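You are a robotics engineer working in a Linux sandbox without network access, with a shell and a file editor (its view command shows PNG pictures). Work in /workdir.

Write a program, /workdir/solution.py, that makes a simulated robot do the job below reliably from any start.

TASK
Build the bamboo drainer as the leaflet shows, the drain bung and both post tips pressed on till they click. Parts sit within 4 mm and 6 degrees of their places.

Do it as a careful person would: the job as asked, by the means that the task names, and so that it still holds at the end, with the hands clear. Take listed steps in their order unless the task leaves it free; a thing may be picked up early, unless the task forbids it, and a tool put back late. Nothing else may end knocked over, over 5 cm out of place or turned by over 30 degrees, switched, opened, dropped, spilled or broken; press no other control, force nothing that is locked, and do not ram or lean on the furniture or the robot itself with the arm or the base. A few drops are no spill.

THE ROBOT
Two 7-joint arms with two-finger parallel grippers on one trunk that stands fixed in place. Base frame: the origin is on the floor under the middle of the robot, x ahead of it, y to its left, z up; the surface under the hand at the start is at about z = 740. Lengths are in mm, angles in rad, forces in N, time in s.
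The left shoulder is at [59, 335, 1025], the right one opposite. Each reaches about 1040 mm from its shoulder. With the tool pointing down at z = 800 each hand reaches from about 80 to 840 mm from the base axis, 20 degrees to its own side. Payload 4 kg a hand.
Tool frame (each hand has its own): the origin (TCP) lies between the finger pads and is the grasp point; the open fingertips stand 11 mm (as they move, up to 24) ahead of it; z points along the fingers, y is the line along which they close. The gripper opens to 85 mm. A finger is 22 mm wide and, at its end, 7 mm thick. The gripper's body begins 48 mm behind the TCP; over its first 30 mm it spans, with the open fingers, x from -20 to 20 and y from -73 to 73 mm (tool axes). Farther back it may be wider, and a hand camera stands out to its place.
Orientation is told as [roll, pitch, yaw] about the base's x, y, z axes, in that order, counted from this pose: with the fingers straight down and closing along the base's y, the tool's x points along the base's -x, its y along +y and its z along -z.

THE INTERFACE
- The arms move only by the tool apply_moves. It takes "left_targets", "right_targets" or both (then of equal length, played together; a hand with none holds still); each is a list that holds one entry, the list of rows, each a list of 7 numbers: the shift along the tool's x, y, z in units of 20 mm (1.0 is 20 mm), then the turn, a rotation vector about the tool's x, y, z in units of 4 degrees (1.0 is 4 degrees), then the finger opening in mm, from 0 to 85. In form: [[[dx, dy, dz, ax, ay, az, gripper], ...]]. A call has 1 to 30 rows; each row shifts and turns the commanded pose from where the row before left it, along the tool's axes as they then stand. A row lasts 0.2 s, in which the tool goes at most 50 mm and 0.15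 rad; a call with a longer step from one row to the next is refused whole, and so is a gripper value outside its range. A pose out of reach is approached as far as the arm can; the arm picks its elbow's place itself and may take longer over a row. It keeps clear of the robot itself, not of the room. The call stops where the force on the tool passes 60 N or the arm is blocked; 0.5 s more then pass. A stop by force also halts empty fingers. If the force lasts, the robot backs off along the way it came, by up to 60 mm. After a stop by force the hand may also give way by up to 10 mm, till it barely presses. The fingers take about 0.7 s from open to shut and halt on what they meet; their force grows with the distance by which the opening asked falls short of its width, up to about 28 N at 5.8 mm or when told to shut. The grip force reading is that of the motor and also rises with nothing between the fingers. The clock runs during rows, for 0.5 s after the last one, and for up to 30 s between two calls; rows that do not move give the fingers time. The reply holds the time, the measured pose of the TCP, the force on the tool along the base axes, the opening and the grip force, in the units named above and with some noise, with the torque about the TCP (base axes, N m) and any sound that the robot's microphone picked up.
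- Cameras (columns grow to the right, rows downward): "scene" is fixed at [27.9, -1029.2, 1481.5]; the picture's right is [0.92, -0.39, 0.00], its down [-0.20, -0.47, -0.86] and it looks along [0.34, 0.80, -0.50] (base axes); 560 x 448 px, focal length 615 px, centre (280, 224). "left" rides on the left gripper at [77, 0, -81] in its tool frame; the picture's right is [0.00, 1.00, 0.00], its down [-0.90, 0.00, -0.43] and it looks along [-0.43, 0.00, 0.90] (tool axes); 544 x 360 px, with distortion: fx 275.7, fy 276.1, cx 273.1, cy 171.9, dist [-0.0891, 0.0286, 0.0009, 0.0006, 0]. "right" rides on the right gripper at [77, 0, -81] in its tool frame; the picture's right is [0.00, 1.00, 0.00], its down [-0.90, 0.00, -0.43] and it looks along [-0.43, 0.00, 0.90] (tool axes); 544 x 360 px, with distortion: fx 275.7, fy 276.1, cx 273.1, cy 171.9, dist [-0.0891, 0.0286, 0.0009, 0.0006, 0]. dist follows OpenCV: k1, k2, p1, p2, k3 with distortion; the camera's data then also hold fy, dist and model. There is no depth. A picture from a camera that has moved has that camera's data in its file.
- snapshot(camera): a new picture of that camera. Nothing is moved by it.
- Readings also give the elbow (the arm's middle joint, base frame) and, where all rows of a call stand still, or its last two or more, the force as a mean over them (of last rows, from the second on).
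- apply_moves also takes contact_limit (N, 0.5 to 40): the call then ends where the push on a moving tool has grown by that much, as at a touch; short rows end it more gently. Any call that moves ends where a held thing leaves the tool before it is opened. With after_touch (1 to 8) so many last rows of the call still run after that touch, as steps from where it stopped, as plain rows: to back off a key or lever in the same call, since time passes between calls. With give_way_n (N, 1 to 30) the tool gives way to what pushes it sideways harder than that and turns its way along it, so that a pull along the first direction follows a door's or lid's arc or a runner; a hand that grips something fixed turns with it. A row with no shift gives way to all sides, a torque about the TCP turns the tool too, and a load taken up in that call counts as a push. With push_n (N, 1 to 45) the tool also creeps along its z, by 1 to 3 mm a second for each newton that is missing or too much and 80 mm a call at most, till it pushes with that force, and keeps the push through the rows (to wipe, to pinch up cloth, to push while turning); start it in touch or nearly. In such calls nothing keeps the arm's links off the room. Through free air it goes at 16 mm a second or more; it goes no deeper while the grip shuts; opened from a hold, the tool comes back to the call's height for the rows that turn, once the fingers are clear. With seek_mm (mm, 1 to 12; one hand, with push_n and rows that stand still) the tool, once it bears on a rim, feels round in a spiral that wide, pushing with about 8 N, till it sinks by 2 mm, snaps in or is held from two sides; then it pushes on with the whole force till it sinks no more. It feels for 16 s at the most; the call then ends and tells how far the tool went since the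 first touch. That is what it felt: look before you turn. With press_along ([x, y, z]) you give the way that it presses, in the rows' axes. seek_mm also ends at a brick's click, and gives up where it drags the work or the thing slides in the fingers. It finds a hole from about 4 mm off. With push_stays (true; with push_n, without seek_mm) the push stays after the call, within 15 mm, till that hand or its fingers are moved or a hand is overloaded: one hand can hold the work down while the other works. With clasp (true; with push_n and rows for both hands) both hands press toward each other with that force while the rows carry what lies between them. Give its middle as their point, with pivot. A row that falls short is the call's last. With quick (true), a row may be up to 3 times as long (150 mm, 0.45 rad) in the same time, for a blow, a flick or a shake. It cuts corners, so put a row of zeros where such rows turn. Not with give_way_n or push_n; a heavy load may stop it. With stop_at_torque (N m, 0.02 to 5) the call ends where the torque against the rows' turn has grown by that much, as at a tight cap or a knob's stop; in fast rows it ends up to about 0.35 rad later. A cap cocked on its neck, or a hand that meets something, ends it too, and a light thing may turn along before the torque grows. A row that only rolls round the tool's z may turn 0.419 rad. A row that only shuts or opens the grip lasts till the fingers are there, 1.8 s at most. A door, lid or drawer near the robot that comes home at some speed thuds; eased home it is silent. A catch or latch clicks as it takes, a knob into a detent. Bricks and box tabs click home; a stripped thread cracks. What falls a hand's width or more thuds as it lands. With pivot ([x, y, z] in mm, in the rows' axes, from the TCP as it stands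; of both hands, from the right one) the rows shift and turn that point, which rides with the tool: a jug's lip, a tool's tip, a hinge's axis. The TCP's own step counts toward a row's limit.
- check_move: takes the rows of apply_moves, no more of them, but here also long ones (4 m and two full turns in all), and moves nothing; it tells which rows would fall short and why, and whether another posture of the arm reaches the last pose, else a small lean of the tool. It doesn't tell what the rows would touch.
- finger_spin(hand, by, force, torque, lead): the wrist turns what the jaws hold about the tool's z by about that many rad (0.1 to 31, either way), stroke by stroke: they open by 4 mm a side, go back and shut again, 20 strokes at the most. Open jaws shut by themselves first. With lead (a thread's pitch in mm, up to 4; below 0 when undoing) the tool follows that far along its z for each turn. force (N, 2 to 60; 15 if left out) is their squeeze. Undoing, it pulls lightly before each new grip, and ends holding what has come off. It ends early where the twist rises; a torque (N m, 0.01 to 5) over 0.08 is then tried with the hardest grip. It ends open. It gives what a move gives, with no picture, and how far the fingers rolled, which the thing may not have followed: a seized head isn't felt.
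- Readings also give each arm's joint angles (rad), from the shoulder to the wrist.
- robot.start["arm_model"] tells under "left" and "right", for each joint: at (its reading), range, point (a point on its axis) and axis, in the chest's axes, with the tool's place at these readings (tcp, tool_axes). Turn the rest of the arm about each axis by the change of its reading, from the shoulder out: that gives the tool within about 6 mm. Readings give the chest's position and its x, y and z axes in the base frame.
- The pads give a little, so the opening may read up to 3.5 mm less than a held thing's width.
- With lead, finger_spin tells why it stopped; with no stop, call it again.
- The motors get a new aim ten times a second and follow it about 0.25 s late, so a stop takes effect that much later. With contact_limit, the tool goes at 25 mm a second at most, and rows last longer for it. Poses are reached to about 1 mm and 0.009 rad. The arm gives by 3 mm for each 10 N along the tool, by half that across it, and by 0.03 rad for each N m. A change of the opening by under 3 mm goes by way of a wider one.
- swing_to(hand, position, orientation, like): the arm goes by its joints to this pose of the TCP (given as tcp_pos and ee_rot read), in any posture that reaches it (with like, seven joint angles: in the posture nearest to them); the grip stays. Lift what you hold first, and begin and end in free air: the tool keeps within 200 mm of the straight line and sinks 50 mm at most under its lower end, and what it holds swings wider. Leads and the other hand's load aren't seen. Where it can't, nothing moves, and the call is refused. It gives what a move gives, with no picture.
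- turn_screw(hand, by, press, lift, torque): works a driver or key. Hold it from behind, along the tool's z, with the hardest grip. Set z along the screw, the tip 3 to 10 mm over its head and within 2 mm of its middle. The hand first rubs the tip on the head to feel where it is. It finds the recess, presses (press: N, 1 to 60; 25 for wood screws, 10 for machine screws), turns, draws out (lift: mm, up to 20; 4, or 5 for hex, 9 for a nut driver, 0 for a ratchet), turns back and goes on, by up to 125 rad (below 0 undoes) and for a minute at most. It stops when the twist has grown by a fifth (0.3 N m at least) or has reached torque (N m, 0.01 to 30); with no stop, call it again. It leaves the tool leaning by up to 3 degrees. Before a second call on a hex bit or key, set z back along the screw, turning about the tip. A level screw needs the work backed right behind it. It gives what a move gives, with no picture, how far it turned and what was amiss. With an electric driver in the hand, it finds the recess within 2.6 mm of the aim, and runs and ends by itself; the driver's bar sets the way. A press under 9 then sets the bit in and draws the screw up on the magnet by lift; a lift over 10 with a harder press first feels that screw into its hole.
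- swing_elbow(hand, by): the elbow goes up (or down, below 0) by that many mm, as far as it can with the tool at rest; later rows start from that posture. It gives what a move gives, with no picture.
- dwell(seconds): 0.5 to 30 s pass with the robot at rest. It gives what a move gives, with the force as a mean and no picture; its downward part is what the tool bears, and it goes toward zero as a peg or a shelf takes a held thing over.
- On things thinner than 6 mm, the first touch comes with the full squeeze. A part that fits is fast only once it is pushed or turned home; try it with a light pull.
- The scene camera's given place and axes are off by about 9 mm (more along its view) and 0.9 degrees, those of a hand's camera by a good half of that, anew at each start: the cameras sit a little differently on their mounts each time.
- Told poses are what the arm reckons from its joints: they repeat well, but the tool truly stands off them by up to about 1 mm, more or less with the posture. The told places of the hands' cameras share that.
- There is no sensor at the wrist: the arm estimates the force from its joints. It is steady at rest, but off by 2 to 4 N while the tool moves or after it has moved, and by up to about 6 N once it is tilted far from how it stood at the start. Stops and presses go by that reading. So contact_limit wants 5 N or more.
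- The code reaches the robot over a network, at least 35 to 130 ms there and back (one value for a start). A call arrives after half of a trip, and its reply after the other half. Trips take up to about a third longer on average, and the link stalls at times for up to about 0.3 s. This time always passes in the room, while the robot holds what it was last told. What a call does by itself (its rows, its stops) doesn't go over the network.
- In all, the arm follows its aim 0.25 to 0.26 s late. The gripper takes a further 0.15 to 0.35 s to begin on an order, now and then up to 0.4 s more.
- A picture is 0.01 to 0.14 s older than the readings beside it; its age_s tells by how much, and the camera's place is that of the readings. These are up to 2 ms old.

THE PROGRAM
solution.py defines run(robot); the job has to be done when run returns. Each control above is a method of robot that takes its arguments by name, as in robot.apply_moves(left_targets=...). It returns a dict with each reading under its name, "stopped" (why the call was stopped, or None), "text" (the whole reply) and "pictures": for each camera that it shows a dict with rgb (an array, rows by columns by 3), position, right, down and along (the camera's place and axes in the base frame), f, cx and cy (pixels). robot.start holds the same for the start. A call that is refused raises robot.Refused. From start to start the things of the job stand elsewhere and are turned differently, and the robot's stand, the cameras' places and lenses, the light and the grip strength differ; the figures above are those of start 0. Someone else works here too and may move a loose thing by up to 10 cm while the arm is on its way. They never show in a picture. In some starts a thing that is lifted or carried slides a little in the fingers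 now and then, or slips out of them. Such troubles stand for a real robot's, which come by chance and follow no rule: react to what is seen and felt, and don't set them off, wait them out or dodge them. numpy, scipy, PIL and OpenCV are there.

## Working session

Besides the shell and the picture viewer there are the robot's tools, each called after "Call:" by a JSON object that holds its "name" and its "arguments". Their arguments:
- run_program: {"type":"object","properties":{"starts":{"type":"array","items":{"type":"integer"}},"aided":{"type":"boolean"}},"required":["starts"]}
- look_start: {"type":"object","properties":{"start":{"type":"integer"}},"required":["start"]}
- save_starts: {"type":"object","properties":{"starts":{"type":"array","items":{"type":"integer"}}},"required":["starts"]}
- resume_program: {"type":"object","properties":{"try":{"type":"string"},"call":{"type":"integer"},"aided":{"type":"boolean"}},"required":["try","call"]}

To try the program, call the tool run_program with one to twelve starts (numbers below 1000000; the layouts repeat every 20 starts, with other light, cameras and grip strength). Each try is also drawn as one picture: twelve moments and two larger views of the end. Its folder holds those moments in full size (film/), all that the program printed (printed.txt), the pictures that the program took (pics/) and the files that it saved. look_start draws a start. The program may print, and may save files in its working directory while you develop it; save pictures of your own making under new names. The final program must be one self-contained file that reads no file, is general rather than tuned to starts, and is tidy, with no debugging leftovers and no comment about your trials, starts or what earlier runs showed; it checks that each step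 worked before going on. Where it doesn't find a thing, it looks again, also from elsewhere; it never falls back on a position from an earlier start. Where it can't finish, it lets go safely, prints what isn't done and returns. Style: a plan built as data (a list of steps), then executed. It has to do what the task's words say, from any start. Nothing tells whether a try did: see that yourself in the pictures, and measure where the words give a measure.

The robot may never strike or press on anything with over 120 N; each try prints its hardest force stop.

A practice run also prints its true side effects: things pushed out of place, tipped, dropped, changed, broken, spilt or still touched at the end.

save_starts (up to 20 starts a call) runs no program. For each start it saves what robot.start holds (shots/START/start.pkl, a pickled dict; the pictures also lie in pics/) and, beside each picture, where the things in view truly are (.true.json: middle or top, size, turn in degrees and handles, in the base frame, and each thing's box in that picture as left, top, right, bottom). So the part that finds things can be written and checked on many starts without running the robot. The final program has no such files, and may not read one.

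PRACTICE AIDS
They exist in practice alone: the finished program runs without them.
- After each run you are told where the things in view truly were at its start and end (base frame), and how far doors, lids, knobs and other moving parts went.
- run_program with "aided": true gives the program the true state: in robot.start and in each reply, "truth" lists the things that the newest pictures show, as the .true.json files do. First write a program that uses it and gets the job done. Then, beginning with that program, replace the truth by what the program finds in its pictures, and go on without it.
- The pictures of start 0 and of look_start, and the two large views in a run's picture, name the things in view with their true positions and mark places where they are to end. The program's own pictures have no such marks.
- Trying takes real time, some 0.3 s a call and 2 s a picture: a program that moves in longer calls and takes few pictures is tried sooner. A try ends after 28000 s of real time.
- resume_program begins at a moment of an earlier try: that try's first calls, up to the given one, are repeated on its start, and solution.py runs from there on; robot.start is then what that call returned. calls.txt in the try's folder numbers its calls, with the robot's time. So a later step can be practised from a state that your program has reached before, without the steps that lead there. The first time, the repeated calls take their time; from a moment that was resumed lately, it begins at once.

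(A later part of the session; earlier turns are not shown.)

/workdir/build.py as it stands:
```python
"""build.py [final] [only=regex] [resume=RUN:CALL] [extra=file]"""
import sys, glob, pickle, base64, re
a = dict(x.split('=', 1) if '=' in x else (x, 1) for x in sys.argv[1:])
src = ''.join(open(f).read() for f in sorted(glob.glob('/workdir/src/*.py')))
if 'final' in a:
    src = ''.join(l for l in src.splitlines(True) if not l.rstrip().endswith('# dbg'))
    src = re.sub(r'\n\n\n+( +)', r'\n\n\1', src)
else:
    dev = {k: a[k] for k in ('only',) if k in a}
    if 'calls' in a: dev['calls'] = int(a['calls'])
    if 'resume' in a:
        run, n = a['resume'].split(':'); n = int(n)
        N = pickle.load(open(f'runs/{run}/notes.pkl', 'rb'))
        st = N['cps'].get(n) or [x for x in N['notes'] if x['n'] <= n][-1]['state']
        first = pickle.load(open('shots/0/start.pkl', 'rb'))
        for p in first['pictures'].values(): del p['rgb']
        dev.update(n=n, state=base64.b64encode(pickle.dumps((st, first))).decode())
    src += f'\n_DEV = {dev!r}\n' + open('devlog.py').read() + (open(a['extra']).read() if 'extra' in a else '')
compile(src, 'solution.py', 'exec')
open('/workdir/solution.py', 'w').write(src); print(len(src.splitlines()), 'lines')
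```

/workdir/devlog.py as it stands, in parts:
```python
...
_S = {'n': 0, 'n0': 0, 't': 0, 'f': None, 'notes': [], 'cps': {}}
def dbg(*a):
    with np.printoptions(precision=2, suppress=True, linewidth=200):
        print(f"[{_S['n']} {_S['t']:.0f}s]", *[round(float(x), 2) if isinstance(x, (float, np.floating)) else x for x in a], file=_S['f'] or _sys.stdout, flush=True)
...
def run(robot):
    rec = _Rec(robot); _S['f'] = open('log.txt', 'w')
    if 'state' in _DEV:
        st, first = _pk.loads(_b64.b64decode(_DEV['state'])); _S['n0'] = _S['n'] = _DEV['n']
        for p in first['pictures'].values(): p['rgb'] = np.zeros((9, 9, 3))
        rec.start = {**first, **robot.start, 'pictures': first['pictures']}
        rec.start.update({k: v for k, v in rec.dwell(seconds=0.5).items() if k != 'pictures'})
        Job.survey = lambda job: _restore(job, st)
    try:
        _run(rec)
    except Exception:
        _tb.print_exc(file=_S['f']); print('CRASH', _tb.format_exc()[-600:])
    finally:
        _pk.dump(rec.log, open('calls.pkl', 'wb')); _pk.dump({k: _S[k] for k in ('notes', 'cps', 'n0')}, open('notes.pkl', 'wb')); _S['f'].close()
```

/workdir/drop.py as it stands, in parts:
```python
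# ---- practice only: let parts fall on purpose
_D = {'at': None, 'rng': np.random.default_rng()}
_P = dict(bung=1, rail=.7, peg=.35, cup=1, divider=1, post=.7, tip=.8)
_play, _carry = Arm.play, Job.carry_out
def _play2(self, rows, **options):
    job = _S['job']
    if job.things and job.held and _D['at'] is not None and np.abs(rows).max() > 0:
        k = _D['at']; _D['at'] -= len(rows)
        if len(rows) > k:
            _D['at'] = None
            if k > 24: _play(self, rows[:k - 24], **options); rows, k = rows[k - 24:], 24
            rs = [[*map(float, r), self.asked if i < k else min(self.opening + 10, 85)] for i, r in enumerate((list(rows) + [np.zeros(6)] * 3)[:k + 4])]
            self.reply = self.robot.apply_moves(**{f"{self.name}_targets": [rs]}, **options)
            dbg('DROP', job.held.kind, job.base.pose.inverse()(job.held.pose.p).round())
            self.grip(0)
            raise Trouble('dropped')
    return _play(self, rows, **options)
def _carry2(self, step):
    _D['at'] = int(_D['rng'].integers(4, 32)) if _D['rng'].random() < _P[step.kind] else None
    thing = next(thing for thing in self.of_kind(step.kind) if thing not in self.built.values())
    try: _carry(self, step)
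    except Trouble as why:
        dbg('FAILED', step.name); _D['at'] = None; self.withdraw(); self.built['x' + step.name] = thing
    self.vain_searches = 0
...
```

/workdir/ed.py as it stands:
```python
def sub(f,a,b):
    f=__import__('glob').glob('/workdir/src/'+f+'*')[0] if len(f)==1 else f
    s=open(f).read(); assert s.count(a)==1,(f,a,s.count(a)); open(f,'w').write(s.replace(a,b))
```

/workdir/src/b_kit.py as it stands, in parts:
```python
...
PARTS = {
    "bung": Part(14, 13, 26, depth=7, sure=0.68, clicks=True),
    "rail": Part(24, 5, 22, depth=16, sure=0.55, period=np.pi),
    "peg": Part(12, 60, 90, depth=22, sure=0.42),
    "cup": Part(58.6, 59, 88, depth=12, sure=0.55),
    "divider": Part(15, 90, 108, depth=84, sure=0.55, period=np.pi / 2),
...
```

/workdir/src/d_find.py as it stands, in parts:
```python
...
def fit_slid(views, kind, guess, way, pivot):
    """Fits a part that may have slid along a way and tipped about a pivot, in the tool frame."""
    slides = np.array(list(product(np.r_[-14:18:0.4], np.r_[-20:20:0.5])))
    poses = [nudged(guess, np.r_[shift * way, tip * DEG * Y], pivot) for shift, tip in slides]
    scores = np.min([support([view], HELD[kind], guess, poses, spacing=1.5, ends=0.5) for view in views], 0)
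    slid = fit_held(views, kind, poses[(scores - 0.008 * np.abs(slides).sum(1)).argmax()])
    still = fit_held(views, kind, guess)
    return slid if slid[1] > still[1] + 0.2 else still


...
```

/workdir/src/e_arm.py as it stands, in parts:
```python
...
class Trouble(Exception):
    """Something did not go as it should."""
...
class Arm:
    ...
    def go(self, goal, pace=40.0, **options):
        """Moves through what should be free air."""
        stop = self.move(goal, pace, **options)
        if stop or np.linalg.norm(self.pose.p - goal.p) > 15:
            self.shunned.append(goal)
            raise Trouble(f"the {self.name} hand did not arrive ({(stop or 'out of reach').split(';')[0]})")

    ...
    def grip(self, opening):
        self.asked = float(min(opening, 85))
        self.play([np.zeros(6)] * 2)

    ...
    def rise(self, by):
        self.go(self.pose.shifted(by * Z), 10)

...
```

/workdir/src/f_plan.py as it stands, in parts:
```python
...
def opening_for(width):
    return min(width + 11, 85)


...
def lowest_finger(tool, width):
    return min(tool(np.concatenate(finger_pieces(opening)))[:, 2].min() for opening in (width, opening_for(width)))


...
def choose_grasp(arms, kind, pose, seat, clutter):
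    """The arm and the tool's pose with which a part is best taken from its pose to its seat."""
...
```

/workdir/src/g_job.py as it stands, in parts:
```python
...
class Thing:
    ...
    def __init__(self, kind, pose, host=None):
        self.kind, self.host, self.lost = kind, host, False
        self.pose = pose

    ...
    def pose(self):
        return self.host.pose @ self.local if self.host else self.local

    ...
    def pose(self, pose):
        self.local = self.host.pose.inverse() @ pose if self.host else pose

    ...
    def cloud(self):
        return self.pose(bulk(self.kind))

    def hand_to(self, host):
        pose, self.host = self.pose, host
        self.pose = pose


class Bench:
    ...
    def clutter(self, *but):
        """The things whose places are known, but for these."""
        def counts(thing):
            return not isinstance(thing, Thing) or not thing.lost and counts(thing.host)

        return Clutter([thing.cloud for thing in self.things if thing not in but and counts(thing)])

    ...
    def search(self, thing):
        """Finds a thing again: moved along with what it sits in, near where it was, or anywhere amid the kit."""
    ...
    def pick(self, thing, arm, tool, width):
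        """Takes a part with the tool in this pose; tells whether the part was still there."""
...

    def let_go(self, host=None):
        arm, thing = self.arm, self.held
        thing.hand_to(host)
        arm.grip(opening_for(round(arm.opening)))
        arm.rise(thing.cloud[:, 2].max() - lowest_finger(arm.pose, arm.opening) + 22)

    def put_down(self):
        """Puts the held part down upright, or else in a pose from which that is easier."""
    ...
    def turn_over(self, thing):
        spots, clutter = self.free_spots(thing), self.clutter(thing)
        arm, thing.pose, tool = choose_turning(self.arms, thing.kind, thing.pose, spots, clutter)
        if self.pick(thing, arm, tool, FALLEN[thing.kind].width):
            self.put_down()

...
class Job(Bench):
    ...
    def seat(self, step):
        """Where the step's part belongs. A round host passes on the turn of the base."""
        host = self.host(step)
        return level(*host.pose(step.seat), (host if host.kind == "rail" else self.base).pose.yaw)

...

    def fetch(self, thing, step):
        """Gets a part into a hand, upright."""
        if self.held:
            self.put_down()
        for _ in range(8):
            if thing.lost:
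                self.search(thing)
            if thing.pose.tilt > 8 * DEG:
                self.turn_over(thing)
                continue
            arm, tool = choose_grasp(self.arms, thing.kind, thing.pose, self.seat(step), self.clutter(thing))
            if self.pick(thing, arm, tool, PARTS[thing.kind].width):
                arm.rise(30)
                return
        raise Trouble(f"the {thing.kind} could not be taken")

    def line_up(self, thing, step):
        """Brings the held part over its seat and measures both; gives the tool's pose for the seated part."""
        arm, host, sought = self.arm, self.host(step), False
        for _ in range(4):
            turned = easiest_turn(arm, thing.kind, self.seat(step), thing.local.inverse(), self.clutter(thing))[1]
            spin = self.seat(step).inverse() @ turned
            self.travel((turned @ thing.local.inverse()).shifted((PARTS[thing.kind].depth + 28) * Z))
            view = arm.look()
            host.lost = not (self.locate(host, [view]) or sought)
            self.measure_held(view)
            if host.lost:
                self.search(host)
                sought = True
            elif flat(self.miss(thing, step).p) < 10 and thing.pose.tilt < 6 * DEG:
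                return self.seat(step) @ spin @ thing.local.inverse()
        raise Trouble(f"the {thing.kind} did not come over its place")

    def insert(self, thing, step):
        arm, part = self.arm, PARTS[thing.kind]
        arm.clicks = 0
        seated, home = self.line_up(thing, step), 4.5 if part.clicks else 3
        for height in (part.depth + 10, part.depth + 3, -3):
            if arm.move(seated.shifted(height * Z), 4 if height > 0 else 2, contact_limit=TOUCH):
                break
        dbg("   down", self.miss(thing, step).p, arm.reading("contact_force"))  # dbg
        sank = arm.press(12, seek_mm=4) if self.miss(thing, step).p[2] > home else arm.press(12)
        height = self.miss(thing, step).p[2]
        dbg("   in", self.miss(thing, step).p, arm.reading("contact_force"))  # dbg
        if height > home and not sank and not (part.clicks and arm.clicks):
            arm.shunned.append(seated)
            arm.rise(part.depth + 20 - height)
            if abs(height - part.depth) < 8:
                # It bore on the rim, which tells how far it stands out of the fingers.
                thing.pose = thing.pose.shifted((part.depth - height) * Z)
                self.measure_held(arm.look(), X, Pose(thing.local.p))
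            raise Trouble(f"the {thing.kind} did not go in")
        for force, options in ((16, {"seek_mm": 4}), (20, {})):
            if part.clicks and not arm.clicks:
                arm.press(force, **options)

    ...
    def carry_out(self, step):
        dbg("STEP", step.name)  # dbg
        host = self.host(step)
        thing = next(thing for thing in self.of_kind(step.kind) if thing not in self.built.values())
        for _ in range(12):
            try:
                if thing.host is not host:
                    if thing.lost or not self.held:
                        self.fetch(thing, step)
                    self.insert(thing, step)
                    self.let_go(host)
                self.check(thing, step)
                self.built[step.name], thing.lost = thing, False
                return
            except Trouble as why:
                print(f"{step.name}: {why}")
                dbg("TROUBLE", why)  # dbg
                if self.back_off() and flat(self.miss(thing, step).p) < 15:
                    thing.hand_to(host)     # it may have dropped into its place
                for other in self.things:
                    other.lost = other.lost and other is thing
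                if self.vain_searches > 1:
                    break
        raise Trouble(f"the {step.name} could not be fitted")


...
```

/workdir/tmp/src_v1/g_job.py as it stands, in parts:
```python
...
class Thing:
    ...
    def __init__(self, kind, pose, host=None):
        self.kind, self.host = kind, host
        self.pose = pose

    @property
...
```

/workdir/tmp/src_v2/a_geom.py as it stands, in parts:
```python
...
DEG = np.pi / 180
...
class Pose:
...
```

Call:
{"name": "run_program", "arguments": {"starts": [19,10,3,15], "aided": true}}

```text
start 19: the program ran to its end; ended at 941 s after 504 calls; force stops 0; side effects: none; picture: runs/016_start19/film.png
truly, at the start (base frame, mm): drainer base middle [488.0, -1.0, 753.0], turned -93.0 degrees; bamboo rail middle [272.0, -14.0, 751.0], turned 96.0 degrees; bamboo rail middle [344.0, 48.0, 751.0], turned -94.0 degrees; bamboo peg middle [288.0, 259.0, 790.0], turned -80.0 degrees; bamboo peg middle [329.0, 266.0, 790.0], turned -80.0 degrees; bamboo peg middle [371.0, 273.0, 790.0], turned -80.0 degrees; bamboo peg middle [412.0, 280.0, 790.0], turned -80.0 degrees; bamboo peg middle [454.0, 288.0, 790.0], turned -80.0 degrees; bamboo peg middle [296.0, 215.0, 790.0], turned -80.0 degrees; bamboo peg middle [337.0, 223.0, 790.0], turned -80.0 degrees; bamboo peg middle [378.0, 230.0, 790.0], turned -80.0 degrees; bamboo peg middle [420.0, 237.0, 790.0], turned -80.0 degrees; bamboo peg middle [461.0, 244.0, 790.0], turned -80.0 degrees; glass post middle [495.0, 295.0, 807.0], turned -80.0 degrees; glass post middle [503.0, 251.0, 807.0], turned -80.0 degrees; cutlery cup middle [523.0, -216.0, 784.0], turned -24.0 degrees
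truly, at the end (base frame, mm): drainer base middle [488.0, 1.0, 753.0], turned -93.0 degrees; bamboo rail middle [544.0, 33.0, 756.0], turned 87.0 degrees; bamboo rail middle [434.0, 39.0, 756.0], turned -93.0 degrees; bamboo peg middle [438.0, 119.0, 790.0], turned -63.0 degrees; bamboo peg middle [434.0, 39.0, 790.0], turned -64.0 degrees; bamboo peg middle [430.0, -41.0, 790.0], turned -107.0 degrees; bamboo peg middle [545.0, 73.0, 790.0], turned -63.0 degrees; bamboo peg middle [542.0, -7.0, 790.0], turned -34.0 degrees; bamboo peg middle [436.0, 79.0, 790.0], turned -93.0 degrees; bamboo peg middle [432.0, -1.0, 790.0], turned -63.0 degrees; bamboo peg middle [548.0, 113.0, 790.0], turned -81.0 degrees; bamboo peg middle [544.0, 33.0, 790.0], turned -63.0 degrees; bamboo peg middle [540.0, -47.0, 790.0], turned -170.0 degrees; glass post middle [414.0, -104.0, 807.0], turned -121.0 degrees; glass post middle [470.0, -106.0, 807.0], turned -131.0 degrees; cutlery cup middle [539.0, -110.0, 789.0], turned -4.0 degrees

start 10: the program ran to its end; ended at 1569 s after 739 calls; force stops 0; side effects: none; picture: runs/016_start10/film.png
truly, at the start (base frame, mm): drainer base middle [526.0, -111.0, 753.0], turned -99.0 degrees; bamboo rail middle [302.0, -18.0, 751.0], turned -101.0 degrees; bamboo rail middle [367.0, -148.0, 751.0], turned -86.0 degrees; bamboo peg middle [335.0, 174.0, 790.0], turned -87.0 degrees; bamboo peg middle [377.0, 176.0, 790.0], turned -87.0 degrees; bamboo peg middle [419.0, 178.0, 790.0], turned -87.0 degrees; bamboo peg middle [461.0, 180.0, 790.0], turned -87.0 degrees; bamboo peg middle [503.0, 182.0, 790.0], turned -87.0 degrees; bamboo peg middle [337.0, 130.0, 790.0], turned -87.0 degrees; bamboo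 peg middle [379.0, 132.0, 790.0], turned -87.0 degrees; bamboo peg middle [421.0, 134.0, 790.0], turned -87.0 degrees; bamboo peg middle [463.0, 136.0, 790.0], turned -87.0 degrees; bamboo peg middle [505.0, 138.0, 790.0], turned -87.0 degrees; glass post middle [545.0, 184.0, 807.0], turned -87.0 degrees; glass post middle [547.0, 140.0, 807.0], turned -87.0 degrees; cutlery cup middle [600.0, -361.0, 784.0], turned 127.0 degrees
truly, at the end (base frame, mm): drainer base middle [534.0, -112.0, 753.0], turned -107.0 degrees; bamboo rail middle [492.0, -63.0, 756.0], turned -107.0 degrees; bamboo rail middle [597.0, -95.0, 756.0], turned -107.0 degrees; bamboo peg middle [515.0, 13.0, 790.0], turned -163.0 degrees; bamboo peg middle [492.0, -64.0, 790.0], turned -94.0 degrees; bamboo peg middle [469.0, -140.0, 790.0], turned -123.0 degrees; bamboo peg middle [609.0, -56.0, 790.0], turned 175.0 degrees; bamboo peg middle [586.0, -133.0, 790.0], turned -140.0 degrees; bamboo peg middle [503.0, -25.0, 790.0], turned 76.0 degrees; bamboo peg middle [480.0, -102.0, 790.0], turned -164.0 degrees; bamboo peg middle [620.0, -18.0, 790.0], turned -163.0 degrees; bamboo peg middle [598.0, -95.0, 790.0], turned -163.0 degrees; bamboo peg middle [575.0, -171.0, 790.0], turned -139.0 degrees; glass post middle [438.0, -196.0, 807.0], turned -157.0 degrees; glass post middle [492.0, -213.0, 807.0], turned -167.0 degrees; cutlery cup middle [625.0, -287.0, 769.0], turned 131.0 degrees

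start 3: the program ran to its end; ended at 8138 s after 2200 calls; force stops 0; side effects: none; picture: runs/016_start3/film.png
truly, at the start (base frame, mm): drainer base middle [495.0, 0.0, 753.0], turned -85.0 degrees; bamboo rail middle [265.0, 51.0, 751.0], turned -90.0 degrees; bamboo rail middle [339.0, -23.0, 751.0], turned -81.0 degrees; bamboo peg middle [266.0, 257.0, 790.0], turned -87.0 degrees; bamboo peg middle [308.0, 259.0, 790.0], turned -87.0 degrees; bamboo peg middle [350.0, 261.0, 790.0], turned -87.0 degrees; bamboo peg middle [392.0, 263.0, 790.0], turned -87.0 degrees; bamboo peg middle [434.0, 265.0, 790.0], turned -87.0 degrees; bamboo peg middle [268.0, 213.0, 790.0], turned -87.0 degrees; bamboo peg middle [310.0, 215.0, 790.0], turned -87.0 degrees; bamboo peg middle [352.0, 217.0, 790.0], turned -87.0 degrees; bamboo peg middle [394.0, 219.0, 790.0], turned -87.0 degrees; bamboo peg middle [436.0, 221.0, 790.0], turned -87.0 degrees; glass post middle [475.0, 267.0, 807.0], turned -87.0 degrees; glass post middle [478.0, 223.0, 807.0], turned -87.0 degrees; cutlery cup middle [523.0, -256.0, 784.0], turned -159.0 degrees
truly, at the end (base frame, mm): drainer base middle [495.0, 0.0, 753.0], turned -85.0 degrees; bamboo rail middle [294.0, -167.0, 752.0], turned -4.0 degrees; bamboo rail middle [340.0, -23.0, 751.0], turned -81.0 degrees; cutlery cup middle [523.0, -256.0, 784.0], turned -159.0 degrees; cup divider middle [346.0, -260.0, 794.0], turned -70.0 degrees; post tip middle [349.0, -203.0, 750.0], turned -173.0 degrees; post tip middle [438.0, -242.0, 750.0], turned 25.0 degrees; drain bung middle [492.0, 35.0, 758.0], turned 131.0 degrees; coffee mill case middle [435.0, 565.0, 794.0], turned -90.0 degrees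; cup rack middle [323.0, -405.0, 751.0], turned -90.0 degrees; cup rack middle [493.0, -405.0, 751.0], turned -90.0 degrees; caramel flan cup middle [275.0, -535.0, 760.0], turned -90.0 degrees; chocolate flan cup middle [362.0, -535.0, 760.0], turned -90.0 degrees
CRASH  TABLE + height, twist, 60) for twist in (20, 135, 250)]
            ~~~~~~~~~~~~~~^^^^^^^^^^^^^^^^^^^^^^^^^^^^^^^^^^^^^^^
  File "solution.py", line 1265, in look_from
    return arm.look()
           ~~~~~~~~^^
  File "solution.py", line 973, in look
    picture = self.robot.snapshot(camera=self.name)["pictures"][self.name]
              ~~~~~~~~~~~~~~~~~~~^^^^^^^^^^^^^^^^^^
  File "solution.py", line 1670, in f
    if len(s.log) > _DEV.get('calls', 900): raise RuntimeError('call budget')
                                            ^^^^^^^^^^^^^^^^^^^^^^^^^^^^^^^^^
RuntimeError: call budget

start 15: the program ran to its end; ended at 8298 s after 2200 calls; force stops 0; side effects: none; picture: runs/016_start15/film.png
truly, at the start (base frame, mm): drainer base middle [458.0, 102.0, 753.0], turned -92.0 degrees; bamboo rail middle [256.0, 83.0, 751.0], turned -90.0 degrees; bamboo rail middle [307.0, 102.0, 751.0], turned -92.0 degrees; bamboo peg middle [261.0, 341.0, 790.0], turned -86.0 degrees; bamboo peg middle [303.0, 345.0, 790.0], turned -86.0 degrees; bamboo peg middle [345.0, 348.0, 790.0], turned -86.0 degrees; bamboo peg middle [387.0, 351.0, 790.0], turned -86.0 degrees; bamboo peg middle [429.0, 355.0, 790.0], turned -86.0 degrees; bamboo peg middle [265.0, 298.0, 790.0], turned -86.0 degrees; bamboo peg middle [307.0, 301.0, 790.0], turned -86.0 degrees; bamboo peg middle [348.0, 304.0, 790.0], turned -86.0 degrees; bamboo peg middle [390.0, 307.0, 790.0], turned -86.0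 degrees; bamboo peg middle [432.0, 311.0, 790.0], turned -86.0 degrees; glass post middle [471.0, 358.0, 807.0], turned -86.0 degrees; glass post middle [474.0, 314.0, 807.0], turned -86.0 degrees; cutlery cup middle [536.0, -121.0, 784.0], turned -50.0 degrees
truly, at the end (base frame, mm): drainer base middle [495.0, 69.0, 753.0], turned -92.0 degrees; bamboo rail middle [304.0, -95.0, 752.0], turned -145.0 degrees; bamboo rail middle [307.0, 102.0, 751.0], turned -92.0 degrees; bamboo peg middle [261.0, 341.0, 790.0], turned -86.0 degrees; bamboo peg middle [303.0, 345.0, 790.0], turned -86.0 degrees; bamboo peg middle [345.0, 348.0, 790.0], turned -86.0 degrees; bamboo peg middle [387.0, 351.0, 790.0], turned -86.0 degrees; bamboo peg middle [429.0, 355.0, 790.0], turned -86.0 degrees; bamboo peg middle [265.0, 298.0, 790.0], turned -86.0 degrees; bamboo peg middle [307.0, 301.0, 790.0], turned -86.0 degrees; bamboo peg middle [348.0, 304.0, 790.0], turned -86.0 degrees; bamboo peg middle [390.0, 307.0, 790.0], turned -86.0 degrees; bamboo peg middle [432.0, 311.0, 790.0], turned -86.0 degrees; glass post middle [471.0, 358.0, 807.0], turned -86.0 degrees; glass post middle [474.0, 314.0, 807.0], turned -86.0 degrees; cutlery cup middle [536.0, -121.0, 784.0], turned -50.0 degrees
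CRASH eros(6)] * 2)
    ~~~~~~~~~^^^^^^^^^^^^^^^^^^^
  File "solution.py", line 1745, in _play2
    return _play(self, rows, **options)
  File "solution.py", line 917, in play
    self.reply = self.robot.apply_moves(**{f"{self.name}_targets": [rows[first:first + 30]]}, **options)
                 ~~~~~~~~~~~~~~~~~~~~~~^^^^^^^^^^^^^^^^^^^^^^^^^^^^^^^^^^^^^^^^^^^^^^^^^^^^^^^^^^^^^^^^^
  File "solution.py", line 1670, in f
    if len(s.log) > _DEV.get('calls', 900): raise RuntimeError('call budget')
                                            ^^^^^^^^^^^^^^^^^^^^^^^^^^^^^^^^^
RuntimeError: call budget
```

```bash
cd /workdir; python rep2.py '016*' 420
```

```text
016_start3
   drain bung: 53 D-36,0,83 62!bung does not sit in its place 64Sbu (0d 0.99) >95
   cup-side rail: 104 D-71,-226,130 106Sra (90d 0.85) Tr6 put-4/28 131Sra (89d 0.82) Tl6 put-3/28 158Sra (90d 0.86) Tl7 put-5/28 185Sra (90d 0.85) Tl7 put-4/28 212Sra SWING (90d 0.85) Tl7 put-4/28 241Sra (90d 0.87) Tl7 put-4/28 268Sra (90d 0.85) Tl7 put-2/28 295Sra (90d 0.86) Tl7 put-5/28 322!rail could not be taken 324Sra (90d 0.86) Tl7 put-5/28 351Sra (90d 0.85) Tl7 put-4/28 378 ...  budget') RuntimeError: call budget
016_start10
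   drain bung: 52 D-35,1,55 61!bung does not sit in its place 63Sbu (112d 0.91) Tr14 put-1/20 90Sbu (0d 0.99) >122
   cup-side rail: 131!part slipped out of the fingers 132 D61,-153,85 133Sra (0d 0.99) >166
   peg 3c: 236 D-36,54,68 >245
   peg 4c: 254 D-74,54,107 >263
   peg 3o: 326 D-263,-193,126 328Spe SWING (0d 0.69) >366
   peg 4o: 374 D-120,-113,124 376Spe (90d 0.8) Tr6 put-2/0 402Spe >427
   peg 5o: 440 D-116,-56,42 >457
   cup: 468 D108,56,28 482!cup did not go in 497!cup did not go in 512!cup did not go in 527!cup did not go in 542!cup did not go in 557!cup did not go in 572!cup did not go in 588!cup did not go in 602!cup did not go in 616!cup did not go in 630!cup did not go in FAILED Tr0 Tr0 >641
   post 2: 669 D108,-69,87 >679
   tip of post 1: 692 D108,-12,133 >709
   tip of post 2: 721 D108,-68,133
016_start15
   drain bung: 52 D-7,-22,129 54Sbu (111d 0.88) Tr21 put0/20 79Sbu (0d 0.99) 103Sba >121
   cup-side rail: 132 D-35,56,62 141!rail does not sit in its place 143Sra (89d 0.91) Tr24 put-3/28 168Sra (89d 0.86) Tr6 put-3/28 194Sra (90d 0.89) Tr6 put-4/28 220Sra (90d 0.88) Tr7 put-4/28 246Sra (89d 0.88) Tr7 put-4/28 272Sra (89d 0.86) Tr7 put-5/28 299Sra (90d 0.89) Tr6 put-4/28 326Sra (90d 0.89) Tr7 put-4/28 353!rail could not be taken 355Sra (90d 0.89) Tr6 put-3/28 382Sra  ...  budget') RuntimeError: call budget
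016_start19
   drain bung: 54 D-35,1,39 >70
   other rail: 101 D-35,-55,104 >110
   peg 1c: 119 D-62,19,125 121Spe (90d 0.94) Tr9 put0/0 147Spe >172
   peg 2c: SWING >193
   peg 5c: 248 D-116,55,55 >257
   cup: 367 D108,57,70 >376
   divider: 388 D109,56,70 397!divider does not sit in its place >417
   post 1: 431 D107,-11,15 >448
   post 2: 457 D107,-67,61 >466
```

```bash
cd /workdir; W=150 ./lg 016_start10 464 512 'travel\|checkp'; echo;  W=150 ./lg 016_start19 388 417 'travel\|checkp'; echo; W=150 ./lg 016_start19 431 448 'travel\|checkp'; grep -h SWING runs/016_start1[09]/log.txt; grep -h -B3 SWING runs/016_start19/log.txt | cut -c1-120; for s in 19 10 3; do grep checkpoint runs/016_start$s/log.txt | tail -1; done; ls -l --time-style=+%H:%M runs/016*/log.txt
```

```text
467 locate base q 0.93 d [-0.04 0.33 0.] [0. 0. -0.01] at [528.6 -110.9 740.]
467 held cup q 0.88 d [-0.62 0.33 -0.24] [0.02 -0. 0.1] at [568.5 -225.9 784.1]
468 DROP cup [108. 56. 28.]
469 TROUBLE dropped
472 locate base q 0.89 d [-0.19 0.53 -0.] [0. 0. 0.15] at [528.4 -110.4 740.]
472 held cup q 0.09 d [-0.02 0.05 0.05] [0.11 0.32 0.11] at [567. -225.4 784.4]
476 slid cup q 0.09 d [0.02 -0.04 0.13] [0.14 -0.33 0.06] at [567.1 -226.2 850.]
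479 down [0.26 0.08 23.04] [1.5 -0.3 1.8]
480 reply: the right tool went since the first touch: [0.7, -0.2, -0.3]
480 pressed [567.69 -225.5 844.54] [1.6 2.2 7.]
481 in [1.7 -0.21 22.54] [2.4 1.7 1.3]
482 TROUBLE the cup did not go in
487 locate base q 0.8 d [2.38 -1.45 -0.] [0. 0. -2.28] at [530.8 -111.8 740.]
487 held cup q 0.19 d [0.01 -0.18 0.05] [0.01 0.53 -0.02] at [566.2 -225.4 784.6]
491 slid cup q 0.2 d [-0.01 0.03 0.26] [0.2 -0.03 0.11] at [566.1 -225.8 849.6]
494 down [0.28 0.08 22.84] [0.6 0.5 0.9]
495 reply: the right tool went since the first touch: [0.3, -0.2, -0.4]
495 pressed [564.69 -228. 844.24] [-0.8 -0.1 9.4]
496 in [0.62 -0.45 22.54] [1.6 0.8 0.6]
497 TROUBLE the cup did not go in
502 locate base q 0.94 d [1.45 0.26 -0.] [0. 0. -0.95] at [532.2 -111.6 740.]
502 held cup q 0.07 d [0. -0.11 -0.01] [-0.03 0.56 0.13] at [566. -227.3 785.]
506 slid cup q 0.24 d [-0.09 0.02 0.17] [0.09 0.45 -0.03] at [565.4 -227.8 849.4]
509 down [-0.04 -0.08 22.34] [0.5 -0.1 1.5]
510 reply: the right tool went since the first touch: [0.3, -0.2, -0.3]
510 pressed [564.99 -228. 844.24] [1.4 1.9 6.4]
511 in [-0.52 0.46 22.23] [1.9 2.3 3.]
512 TROUBLE the cup did not go in

388 DROP divider [109. 56. 70.]
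389 TROUBLE dropped
391 sits divider q 0.93 d [0.46 0.16 -0.19] [-0.17 0.26 -5.42] at [538.4 -109.2 749.1]
397 locate base q 0.89 d [-0.02 -0.21 0.] [0. 0. 0.03] at [487.6 1.6 740.]
397 sits divider q 0.89 d [0.08 0.05 0.02] [-0.29 0.19 -6.6] at [538. -109.5 749.4]
397 TROUBLE the divider does not sit in its place
399 grasp divider right 8.66 [540.58 -111.95 865.21] [-0.34 13.89 -54.62]
401 locate divider q 0.97 d [0.4 0.17 0.] [0. 0. 0.8] at [538.4 -109.4 749.4]
404 shut 14.8 42.9 miss [-0.7 0.04 -0.39] force [1.6 -1.2 2.4]
408 locate cup q 0.97 d [0.57 -0.35 0.] [0. -0. 0.01] at [538.5 -109.9 745.3]
408 held divider q 0.92 d [-0.36 0.52 0.15] [0.07 -0.25 0.3] at [538.7 -110.3 860.8]
412 down [-0.45 0.89 -0.17] [0.3 -0.3 4.5]
413 pressed [542.41 -113.34 865.22] [-0.9 -1.5 11.6]
414 in [-0.22 0.86 -0.17] [0.3 -0.9 1.7]
417 sits divider q 0.93 d [0.62 -0.29 -1.91] [-0.11 0.39 -0.22] at [539.1 -110.2 747.4]
417 STEP post 1
417 grasp post left 0.44 [502.3 251.7 864.14] [0. 0. 69.84]

431 DROP post [107. -11. 15.]
432 TROUBLE dropped
435 locate base q 0.94 d [0.25 -0.14 0.] [0. 0. -0.1] at [488. 1.1 740.]
435 held post q 0.18 d [-0.26 0.06 -0.38] [0.34 0.96 -0.03] at [468.7 -107.7 795.5]
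439 slid post q 0.79 d [0.31 0.02 10.05] [0.3 0.2 0.06] at [469.3 -107.4 850.1]
443 down [-0.3 -0.25 0.36] [-3.3 0.2 0.8]
444 pressed [471.3 -106.3 875.26] [-3.7 2.1 12.1]
445 in [0.23 -0.08 0.36] [-2. 0.4 3.2]
448 sits post q 1.0 d [0.06 -0.33 0.13] [-0.01 -0.16 -0.05] at [470.7 -106.5 745.1]
448 STEP post 2
448 grasp post left 0.03 [494.78 295.05 864.14] [0. 0. 54.84]
[330 678s] SWING right [-0.64  0.19 -0.01  1.53 -0.    1.41  2.55] 
[3 14s] SWING left [-0.62  0.2   0.01  1.53 -0.    1.42  2.55] 
[175 376s] SWING right [-0.62  0.2   0.01  1.53 -0.01  1.42  2.55] 
[1 3s]    travel z 325.4 j [-0.54  0.2   0.12  1.53 -0.02  1.42  2.57] elbow 1437.0
[2 6s]    travel z 271.9 j [ 1.58 -0.73  1.38  1.55  0.73  1.71  1.78] elbow 1341.9
[3 14s] SWING left [-0.62  0.2   0.01  1.53 -0.    1.42  2.55] 
--
[172 367s] STEP peg 2 of the cup-side rail
[172 367s]   grasp peg left 1.51 [453.39 287.87 829.14] [0.   0.   9.84]
[174 372s]    travel z 150.82 j [-1.49  0.48 -1.34  1.5   0.46  1.52  2.07] elbow 1401.0
[175 376s] SWING right [-0.62  0.2   0.01  1.53 -0.01  1.42  2.55] 
[503 937s] checkpoint 503 cpu 82.08
[738 1566s] checkpoint 738 cpu 188.71
[95 201s] checkpoint 95 cpu 61.06
-rw-r--r-- 1 agent agent  39405 20:15 runs/016_start10/log.txt
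-rw-r--r-- 1 agent agent 129010 22:31 runs/016_start15/log.txt
-rw-r--r-- 1 agent agent  27167 19:49 runs/016_start19/log.txt
-rw-r--r-- 1 agent agent 132000 22:27 runs/016_start3/log.txt
```

```bash
cd /workdir && python - <<'E'
from ed import sub
sub('g','''        self.kind, self.host, self.lost = kind, host, False
''','''        self.kind, self.host = kind, host
        self.lost, self.balks = False, 0
''')
sub('g','''    def let_go(self, host=None):
        arm, thing = self.arm, self.held
        thing.hand_to(host)
        arm.grip(opening_for(round(arm.opening)))
''','''    def let_go(self, host=None):
        arm, thing = self.arm, self.held
        thing.hand_to(host)
        arm.grip(opening_for(round(arm.opening)))
        if not host:
            arm.go(arm.pose @ Pose(-35 * Z), 4)
''')
sub('g','''        arm.rise(thing.cloud[:, 2].max() - lowest_finger(arm.pose, arm.opening) + 22)
''','''        arm.rise(max(thing.cloud[:, 2].max() - lowest_finger(arm.pose, arm.opening), 0) + 22)
''')
a=open('src/g_job.py').read(); i=a.index('    def fetch'); j=a.index('    def line_up')
a=a[:i]+'''    def fetch(self, thing, step):
        """Does what comes next to get a part upright into a hand; tells whether it is there now."""
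        if thing.lost:
            if self.held:
                self.put_down()
            self.search(thing)
        if not self.held and thing.pose.tilt > 8 * DEG:
            self.turn_over(thing)
        elif not self.held:
            arm, tool = choose_grasp(self.arms, thing.kind, thing.pose, self.seat(step), self.clutter(thing))
            if self.pick(thing, arm, tool, PARTS[thing.kind].width):
                arm.rise(30)
        return self.held is thing

'''+a[j:]
open('src/g_job.py','w').write(a)
sub('g','''                    if thing.lost or not self.held:
                        self.fetch(thing, step)
''','''                    if not self.fetch(thing, step):
                        continue
''')
sub('g','for _ in range(12):','for _ in range(16):')
sub('g','''            raise Trouble(f"the {thing.kind} did not go in")
''','''            thing.balks += 1
            thing.lost = thing.balks % 2 == 0       # to be put down and taken anew
            raise Trouble(f"the {thing.kind} did not go in")
''')
sub('d','np.r_[-14:18:0.4]','np.r_[-14:28:0.4]')
sub('drop.py',"integers(4, 32)","integers(5, 17)")
sub('drop.py',"    job = _S['job']\n","""    job = _S['job']
    if _time.time() - _D['t0'] > 1900: raise RuntimeError('time budget')
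    if _S['n'] > _D['end']: _D['end'] = 1e9; raise _Enough()
""")
sub('drop.py',"_D = {'at': None, ","class _Enough(Exception): pass\n_D = {'at': None, 't0': _time.time(), 'end': 1e9, ")
sub('drop.py',"    try: _carry(self, step)\n    except Trouble as why:\n        dbg('FAILED', step.name); _D['at'] = None;","    _D['end'] = _S['n'] + 200\n    try: _carry(self, step)\n    except (Trouble, _Enough) as why:\n        dbg('FAILED', step.name); _D['at'] = None; _D['end'] = 1e9;")
sub('devlog.py',"_tb.format_exc()[-600:]","_tb.format_exc()[-120:]")
E
python build.py calls=2200 extra=drop.py
```

```text
1763 lines
```

Call:
{"name": "run_program", "arguments": {"starts": [3,15,2,8], "aided": true}}

```text
start 3: the program ran to its end; ended at 1642 s after 716 calls; force stops 0; side effects: none; picture: runs/017_start3/film.png
truly, at the start (base frame, mm): drainer base middle [495.0, 0.0, 753.0], turned -85.0 degrees; bamboo rail middle [265.0, 51.0, 751.0], turned -90.0 degrees; bamboo rail middle [339.0, -23.0, 751.0], turned -81.0 degrees; bamboo peg middle [266.0, 257.0, 790.0], turned -87.0 degrees; bamboo peg middle [308.0, 259.0, 790.0], turned -87.0 degrees; bamboo peg middle [350.0, 261.0, 790.0], turned -87.0 degrees; bamboo peg middle [392.0, 263.0, 790.0], turned -87.0 degrees; bamboo peg middle [434.0, 265.0, 790.0], turned -87.0 degrees; bamboo peg middle [268.0, 213.0, 790.0], turned -87.0 degrees; bamboo peg middle [310.0, 215.0, 790.0], turned -87.0 degrees; bamboo peg middle [352.0, 217.0, 790.0], turned -87.0 degrees; bamboo peg middle [394.0, 219.0, 790.0], turned -87.0 degrees; bamboo peg middle [436.0, 221.0, 790.0], turned -87.0 degrees; glass post middle [475.0, 267.0, 807.0], turned -87.0 degrees; glass post middle [478.0, 223.0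, 807.0], turned -87.0 degrees; cutlery cup middle [523.0, -256.0, 784.0], turned -159.0 degrees
truly, at the end (base frame, mm): drainer base middle [496.0, -1.0, 753.0], turned -85.0 degrees; bamboo rail middle [548.0, 39.0, 756.0], turned -86.0 degrees; bamboo rail middle [437.0, 30.0, 756.0], turned -85.0 degrees; bamboo peg middle [444.0, -50.0, 790.0], turned -100.0 degrees; bamboo peg middle [544.0, 79.0, 790.0], turned -55.0 degrees; bamboo peg middle [551.0, -1.0, 790.0], turned -26.0 degrees; bamboo peg middle [542.0, 119.0, 790.0], turned -40.0 degrees; bamboo peg middle [547.0, 39.0, 790.0], turned -78.0 degrees; bamboo peg middle [554.0, -41.0, 790.0], turned -71.0 degrees; glass post middle [475.0, 267.0, 807.0], turned -87.0 degrees; glass post middle [477.0, 223.0, 807.0], turned -87.0 degrees; cutlery cup middle [560.0, -104.0, 789.0], turned -153.0 degrees; cup divider middle [401.0, -239.0, 765.0], turned -70.0 degrees; post tip middle [350.0, -191.0, 750.0], turned -172.0 degrees; post tip middle [438.0, -242.0, 750.0], turned 25.0 degrees; drain bung middle [378.0, -52.0, 751.0], turned 64.0 degrees
CRASH Error('time budget')
                                       ^^^^^^^^^^^^^^^^^^^^^^^^^^^^^^^^^
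RuntimeError: time budget

start 15: the program ran to its end; ended at 1138 s after 552 calls; force stops 0; side effects: none; picture: runs/017_start15/film.png
truly, at the start (base frame, mm): drainer base middle [458.0, 102.0, 753.0], turned -92.0 degrees; bamboo rail middle [256.0, 83.0, 751.0], turned -90.0 degrees; bamboo rail middle [307.0, 102.0, 751.0], turned -92.0 degrees; bamboo peg middle [261.0, 341.0, 790.0], turned -86.0 degrees; bamboo peg middle [303.0, 345.0, 790.0], turned -86.0 degrees; bamboo peg middle [345.0, 348.0, 790.0], turned -86.0 degrees; bamboo peg middle [387.0, 351.0, 790.0], turned -86.0 degrees; bamboo peg middle [429.0, 355.0, 790.0], turned -86.0 degrees; bamboo peg middle [265.0, 298.0, 790.0], turned -86.0 degrees; bamboo peg middle [307.0, 301.0, 790.0], turned -86.0 degrees; bamboo peg middle [348.0, 304.0, 790.0], turned -86.0 degrees; bamboo peg middle [390.0, 307.0, 790.0], turned -86.0 degrees; bamboo peg middle [432.0, 311.0, 790.0], turned -86.0 degrees; glass post middle [471.0, 358.0, 807.0], turned -86.0 degrees; glass post middle [474.0, 314.0, 807.0], turned -86.0 degrees; cutlery cup middle [536.0, -121.0, 784.0], turned -50.0 degrees
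truly, at the end (base frame, mm): drainer base middle [458.0, 102.0, 753.0], turned -92.0 degrees; bamboo rail middle [311.0, -71.0, 752.0], turned 117.0 degrees; bamboo rail middle [307.0, 102.0, 751.0], turned -92.0 degrees; bamboo peg middle [261.0, 341.0, 790.0], turned -86.0 degrees; bamboo peg middle [303.0, 345.0, 790.0], turned -86.0 degrees; bamboo peg middle [345.0, 348.0, 790.0], turned -86.0 degrees; bamboo peg middle [387.0, 351.0, 790.0], turned -86.0 degrees; bamboo peg middle [429.0, 355.0, 790.0], turned -86.0 degrees; bamboo peg middle [265.0, 298.0, 790.0], turned -86.0 degrees; bamboo peg middle [307.0, 301.0, 790.0], turned -86.0 degrees; bamboo peg middle [348.0, 304.0, 790.0], turned -86.0 degrees; bamboo peg middle [390.0, 307.0, 790.0], turned -86.0 degrees; bamboo peg middle [432.0, 311.0, 790.0], turned -86.0 degrees; glass post middle [471.0, 358.0, 807.0], turned -86.0 degrees; glass post middle [474.0, 314.0, 807.0], turned -86.0 degrees; cutlery cup middle [536.0, -121.0, 784.0], turned -50.0 degrees

start 2: the program ran to its end; ended at 1533 s after 445 calls; force stops 0; side effects: none; picture: runs/017_start2/film.png
truly, at the start (base frame, mm): drainer base middle [525.0, -40.0, 753.0], turned -88.0 degrees; bamboo rail middle [286.0, -148.0, 751.0], turned -92.0 degrees; bamboo rail middle [340.0, -79.0, 751.0], turned -95.0 degrees; bamboo peg middle [404.0, 205.0, 790.0], turned -87.0 degrees; bamboo peg middle [446.0, 207.0, 790.0], turned -87.0 degrees; bamboo peg middle [488.0, 210.0, 790.0], turned -87.0 degrees; bamboo peg middle [530.0, 212.0, 790.0], turned -87.0 degrees; bamboo peg middle [572.0, 215.0, 790.0], turned -87.0 degrees; bamboo peg middle [407.0, 161.0, 790.0], turned -87.0 degrees; bamboo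 peg middle [449.0, 163.0, 790.0], turned -87.0 degrees; bamboo peg middle [491.0, 166.0, 790.0], turned -87.0 degrees; bamboo peg middle [532.0, 168.0, 790.0], turned -87.0 degrees; bamboo peg middle [574.0, 171.0, 790.0], turned -87.0 degrees; glass post middle [614.0, 217.0, 807.0], turned -87.0 degrees; glass post middle [616.0, 173.0, 807.0], turned -87.0 degrees; cutlery cup middle [576.0, -315.0, 784.0], turned 35.0 degrees
truly, at the end (base frame, mm): drainer base middle [525.0, -40.0, 753.0], turned -88.0 degrees; bamboo rail middle [319.0, -267.0, 752.0], turned 1.0 degrees; bamboo rail middle [318.0, -170.0, 752.0], turned -2.0 degrees; bamboo peg middle [404.0, 205.0, 790.0], turned -87.0 degrees; bamboo peg middle [446.0, 207.0, 790.0], turned -87.0 degrees; bamboo peg middle [488.0, 210.0, 790.0], turned -87.0 degrees; bamboo peg middle [530.0, 212.0, 790.0], turned -87.0 degrees; bamboo peg middle [572.0, 215.0, 790.0], turned -87.0 degrees; bamboo peg middle [407.0, 161.0, 790.0], turned -87.0 degrees; bamboo peg middle [449.0, 163.0, 790.0], turned -87.0 degrees; bamboo peg middle [491.0, 166.0, 790.0], turned -87.0 degrees; bamboo peg middle [532.0, 168.0, 790.0], turned -87.0 degrees; bamboo peg middle [574.0, 171.0, 790.0], turned -87.0 degrees; glass post middle [614.0, 217.0, 807.0], turned -87.0 degrees; glass post middle [616.0, 173.0, 807.0], turned -87.0 degrees; cutlery cup middle [576.0, -315.0, 784.0], turned 35.0 degrees
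CRASH Error('time budget')
                                       ^^^^^^^^^^^^^^^^^^^^^^^^^^^^^^^^^
RuntimeError: time budget

start 8: the program ran to its end; ended at 1158 s after 440 calls; force stops 0; side effects: dr rail0 is still touched; picture: runs/017_start8/film.png
truly, at the start (base frame, mm): drainer base middle [533.0, 89.0, 753.0], turned -91.0 degrees; bamboo rail middle [319.0, 111.0, 751.0], turned -88.0 degrees; bamboo rail middle [366.0, 103.0, 751.0], turned -89.0 degrees; bamboo peg middle [314.0, 325.0, 790.0], turned -73.0 degrees; bamboo peg middle [354.0, 338.0, 790.0], turned -73.0 degrees; bamboo peg middle [394.0, 350.0, 790.0], turned -73.0 degrees; bamboo peg middle [434.0, 362.0, 790.0], turned -73.0 degrees; bamboo peg middle [474.0, 374.0, 790.0], turned -73.0 degrees; bamboo peg middle [326.0, 283.0, 790.0], turned -73.0 degrees; bamboo peg middle [367.0, 295.0, 790.0], turned -73.0 degrees; bamboo peg middle [407.0, 308.0, 790.0], turned -73.0 degrees; bamboo peg middle [447.0, 320.0, 790.0], turned -73.0 degrees; bamboo peg middle [487.0, 332.0, 790.0], turned -73.0 degrees; glass post middle [514.0, 386.0, 807.0], turned -73.0 degrees; glass post middle [527.0, 344.0, 807.0], turned -73.0 degrees; cutlery cup middle [548.0, -158.0, 784.0], turned 28.0 degrees
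truly, at the end (base frame, mm): drainer base middle [533.0, 89.0, 753.0], turned -91.0 degrees; bamboo rail middle [315.0, 58.0, 1060.0], turned 23.0 degrees; bamboo rail middle [589.0, 122.0, 756.0], turned -91.0 degrees; bamboo peg middle [314.0, 325.0, 790.0], turned -73.0 degrees; bamboo peg middle [354.0, 338.0, 790.0], turned -73.0 degrees; bamboo peg middle [394.0, 350.0, 790.0], turned -73.0 degrees; bamboo peg middle [434.0, 362.0, 790.0], turned -73.0 degrees; bamboo peg middle [474.0, 374.0, 790.0], turned -73.0 degrees; bamboo peg middle [326.0, 283.0, 790.0], turned -73.0 degrees; bamboo peg middle [367.0, 295.0, 790.0], turned -73.0 degrees; bamboo peg middle [407.0, 308.0, 790.0], turned -73.0 degrees; bamboo peg middle [447.0, 320.0, 790.0], turned -73.0 degrees; bamboo peg middle [487.0, 332.0, 790.0], turned -73.0 degrees; glass post middle [514.0, 386.0, 807.0], turned -73.0 degrees; glass post middle [527.0, 344.0, 807.0], turned -73.0 degrees; cutlery cup middle [548.0, -158.0, 784.0], turned 28.0 degrees
```

```bash
cd /workdir; python rep2.py '017*' 420; grep -h checkpoint runs/017_start3/log.txt | tail -1
```

```text
017_start2
   drain bung: 52 D2,-18,131 54Sbu (0d 0.89) >85
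   cup-side rail: 96 D-5,-11,129 98Sra (89d 0.83) Tr9 SWING put-4/28 126Sra (90d 0.87) Tr6 put-4/28 153Sra (90d 0.89) Tr6 put-4/28 180Sra (89d 0.92) Tr7 put-4/28 207Sra (90d 0.89) Tr6 put-3/27 234Sra (90d 0.9) Tr6 put-4/28 261Sra (90d 0.9) Tr6 put-4/28 FAILED >288
   other rail: 297 D-35,-54,130 306!rail does not sit in its place 308Sra (90d 0.87) Tr7 put-3/28 334Sra (90d 0.86) Tr6 put-5/28 361Sra (90d 0.87) Tr6 put-5/28 388Sra (89d 0.87) Tr6 put-4/28 415Sra (90d 0.86) Tr6 put-4/28 442Sra if _time.time() - _D['t0'] > 1900: raise RuntimeError('time budget') RuntimeError: time budget
017_start3
   drain bung: 52 D-15,-30,130 54Sbu (113d 0.94) Tl20 70Sbu Tl21 80Sbu Tl21 90Sbu Tl21 100Sbu Tl21 110Sbu Tl21 120Sbu Tl21 130Sbu Tl20 140Sbu Tl21 150Sbu Tl20 160Sbu Tl21 170Sbu Tl21 180Sbu Tl20 190Sbu Tl20 200Sbu Tl21 FAILED >212
   other rail: 240 D9,-158,131 242Sra (0d 0.99) >273
   peg 3c: 323 D-34,56,94 >332
   peg 5c: 360 D-133,24,124 362Spe (90d 0.87) Tr16 put1/90 389Spe Tr1 put0/0 411Spe >436
   peg 5o: SWING 536 D-115,-56,104 >545
   cup: 555 D108,56,85 >564
   divider: 571 D247,-169,120 573Sdi (88d 0.61) (88d 0.61) (87d 0.59) (88d 0.54) (88d 0.6) (89d 0.42) (101d 0.34) (88d 0.57) 676!divider was not found again 678Sdi (88d 0.6) (97d 0.22) (88d 0.6) if _time.time() - _D['t0'] > 1900: raise RuntimeError('time budget') RuntimeError: time budget
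017_start8
   drain bung: 51 D243,-199,130 53Sbu (112d 0.97) Tl17 put1/110 80Sbu Tl8 put1/20 103Sbu (0d 0.99) >135
   cup-side rail: 145 D-35,56,130 154!rail does not sit in its place 156Sra (90d 0.88) Tl7 put-4/28 182Sra (90d 0.87) Tr7 put-5/28 210Sra (0d 0.91) 233!part slipped out of the fingers 234Sra (0d 0.93) >265
   other rail: 269Sra (90d 0.96) Tl6 291 D29,-221,136 293Sra (90d 0.94) Tl6 put-4/28 319Sra (90d 0.94) Tr6 343!right (out of reach) Tr7 346!right (out of reach) 348!right (out of reach) Tr7 351!right (out of reach) 353!right (out of reach) 355!right (out of reach) 357!right (out of reach) 359!right (out of reach) 361!right (out of reach) 363!right (out of reach) 365!right (out of  ... 69!right (out of reach) FAILED >377
   peg 1c: FAILED >384
   peg 2c: FAILED >391
   peg 3c: FAILED >398
   peg 4c: FAILED >405
   peg 5c: FAILED >412
   cup: FAILED >419
   post 1: FAILED >426
   post 2: FAILED
017_start15
   drain bung: 52 D76,-87,129 54Sbu (112d 0.99) Tr17 put1/110 80Sbu Tr5 put0/20 102Sbu Tr0 114Sbu Tr0 126Sbu Tr0 138Sbu Tr0 150Sbu Tr0 162Sbu Tr0 174Sbu Tr0 187Sbu Tr0 199Sbu Tr0 211Sbu Tr0 224Sbu Tr0 236Sbu Tr0 FAILED >245
   cup-side rail: 248Sra (0d 0.9) 271 D-35,56,131 281!rail does not sit in its place 283Sra (89d 0.9) Tl21 303!fingers did not get around the rail Tl22 put-2/28 319!left (out of reach) 321Sra 322!left (out of reach) 324Sra 325!left (out of reach) 327Sra 328!left (out of reach) 330Sra 331!left (out of reach) 333Sra 334!left (out of reach) 336Sra 337!left (out of reach) 339Sra 340!l ... 352!left (out of reach) FAILED >355
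   other rail: 356!left (out of reach) 359!left (out of reach) 362!left (out of reach) 365!left (out of reach) 368!left (out of reach) 371!left (out of reach) 374!left (out of reach) 377!left (out of reach) 380!left (out of reach) 383!left (out of reach) 386!left (out of reach) 389!left (out of reach) 392!left (out of reach) 395!left (out of reach) 398!left (out of reach) 401!left (out of reach) FAILED >404
   cup: 405!left (out of reach) 408!left (out of reach) 411!left (out of reach) 414!left (out of reach) 417!left (out of reach) 420!left (out of reach) 423!left (out of reach) 426!left (out of reach) 429!left (out of reach) 432!left (out of reach) 435!left (out of reach) 438!left (out of reach) 441!left (out of reach) 444!left (out of reach) 447!left (out of reach) 450!left (out of reach) FAILED >453
   post 1: 454!left (out of reach) 457!left (out of reach) 460!left (out of reach) 463!left (out of reach) 466!left (out of reach) 469!left (out of reach) 472!left (out of reach) 475!left (out of reach) 478!left (out of reach) 481!left (out of reach) 484!left (out of reach) 487!left (out of reach) 490!left (out of reach) 493!left (out of reach) 496!left (out of reach) 499!left (out of reach) FAILED >502
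   post 2: 503!left (out of reach) 506!left (out of reach) 509!left (out of reach) 512!left (out of reach) 515!left (out of reach) 518!left (out of reach) 521!left (out of reach) 524!left (out of reach) 527!left (out of reach) 530!left (out of reach) 533!left (out of reach) 536!left (out of reach) 539!left (out of reach) 542!left (out of reach) 545!left (out of reach) 548!left (out of reach) FAILED
[564 1108s] checkpoint 564 cpu 145.01
```

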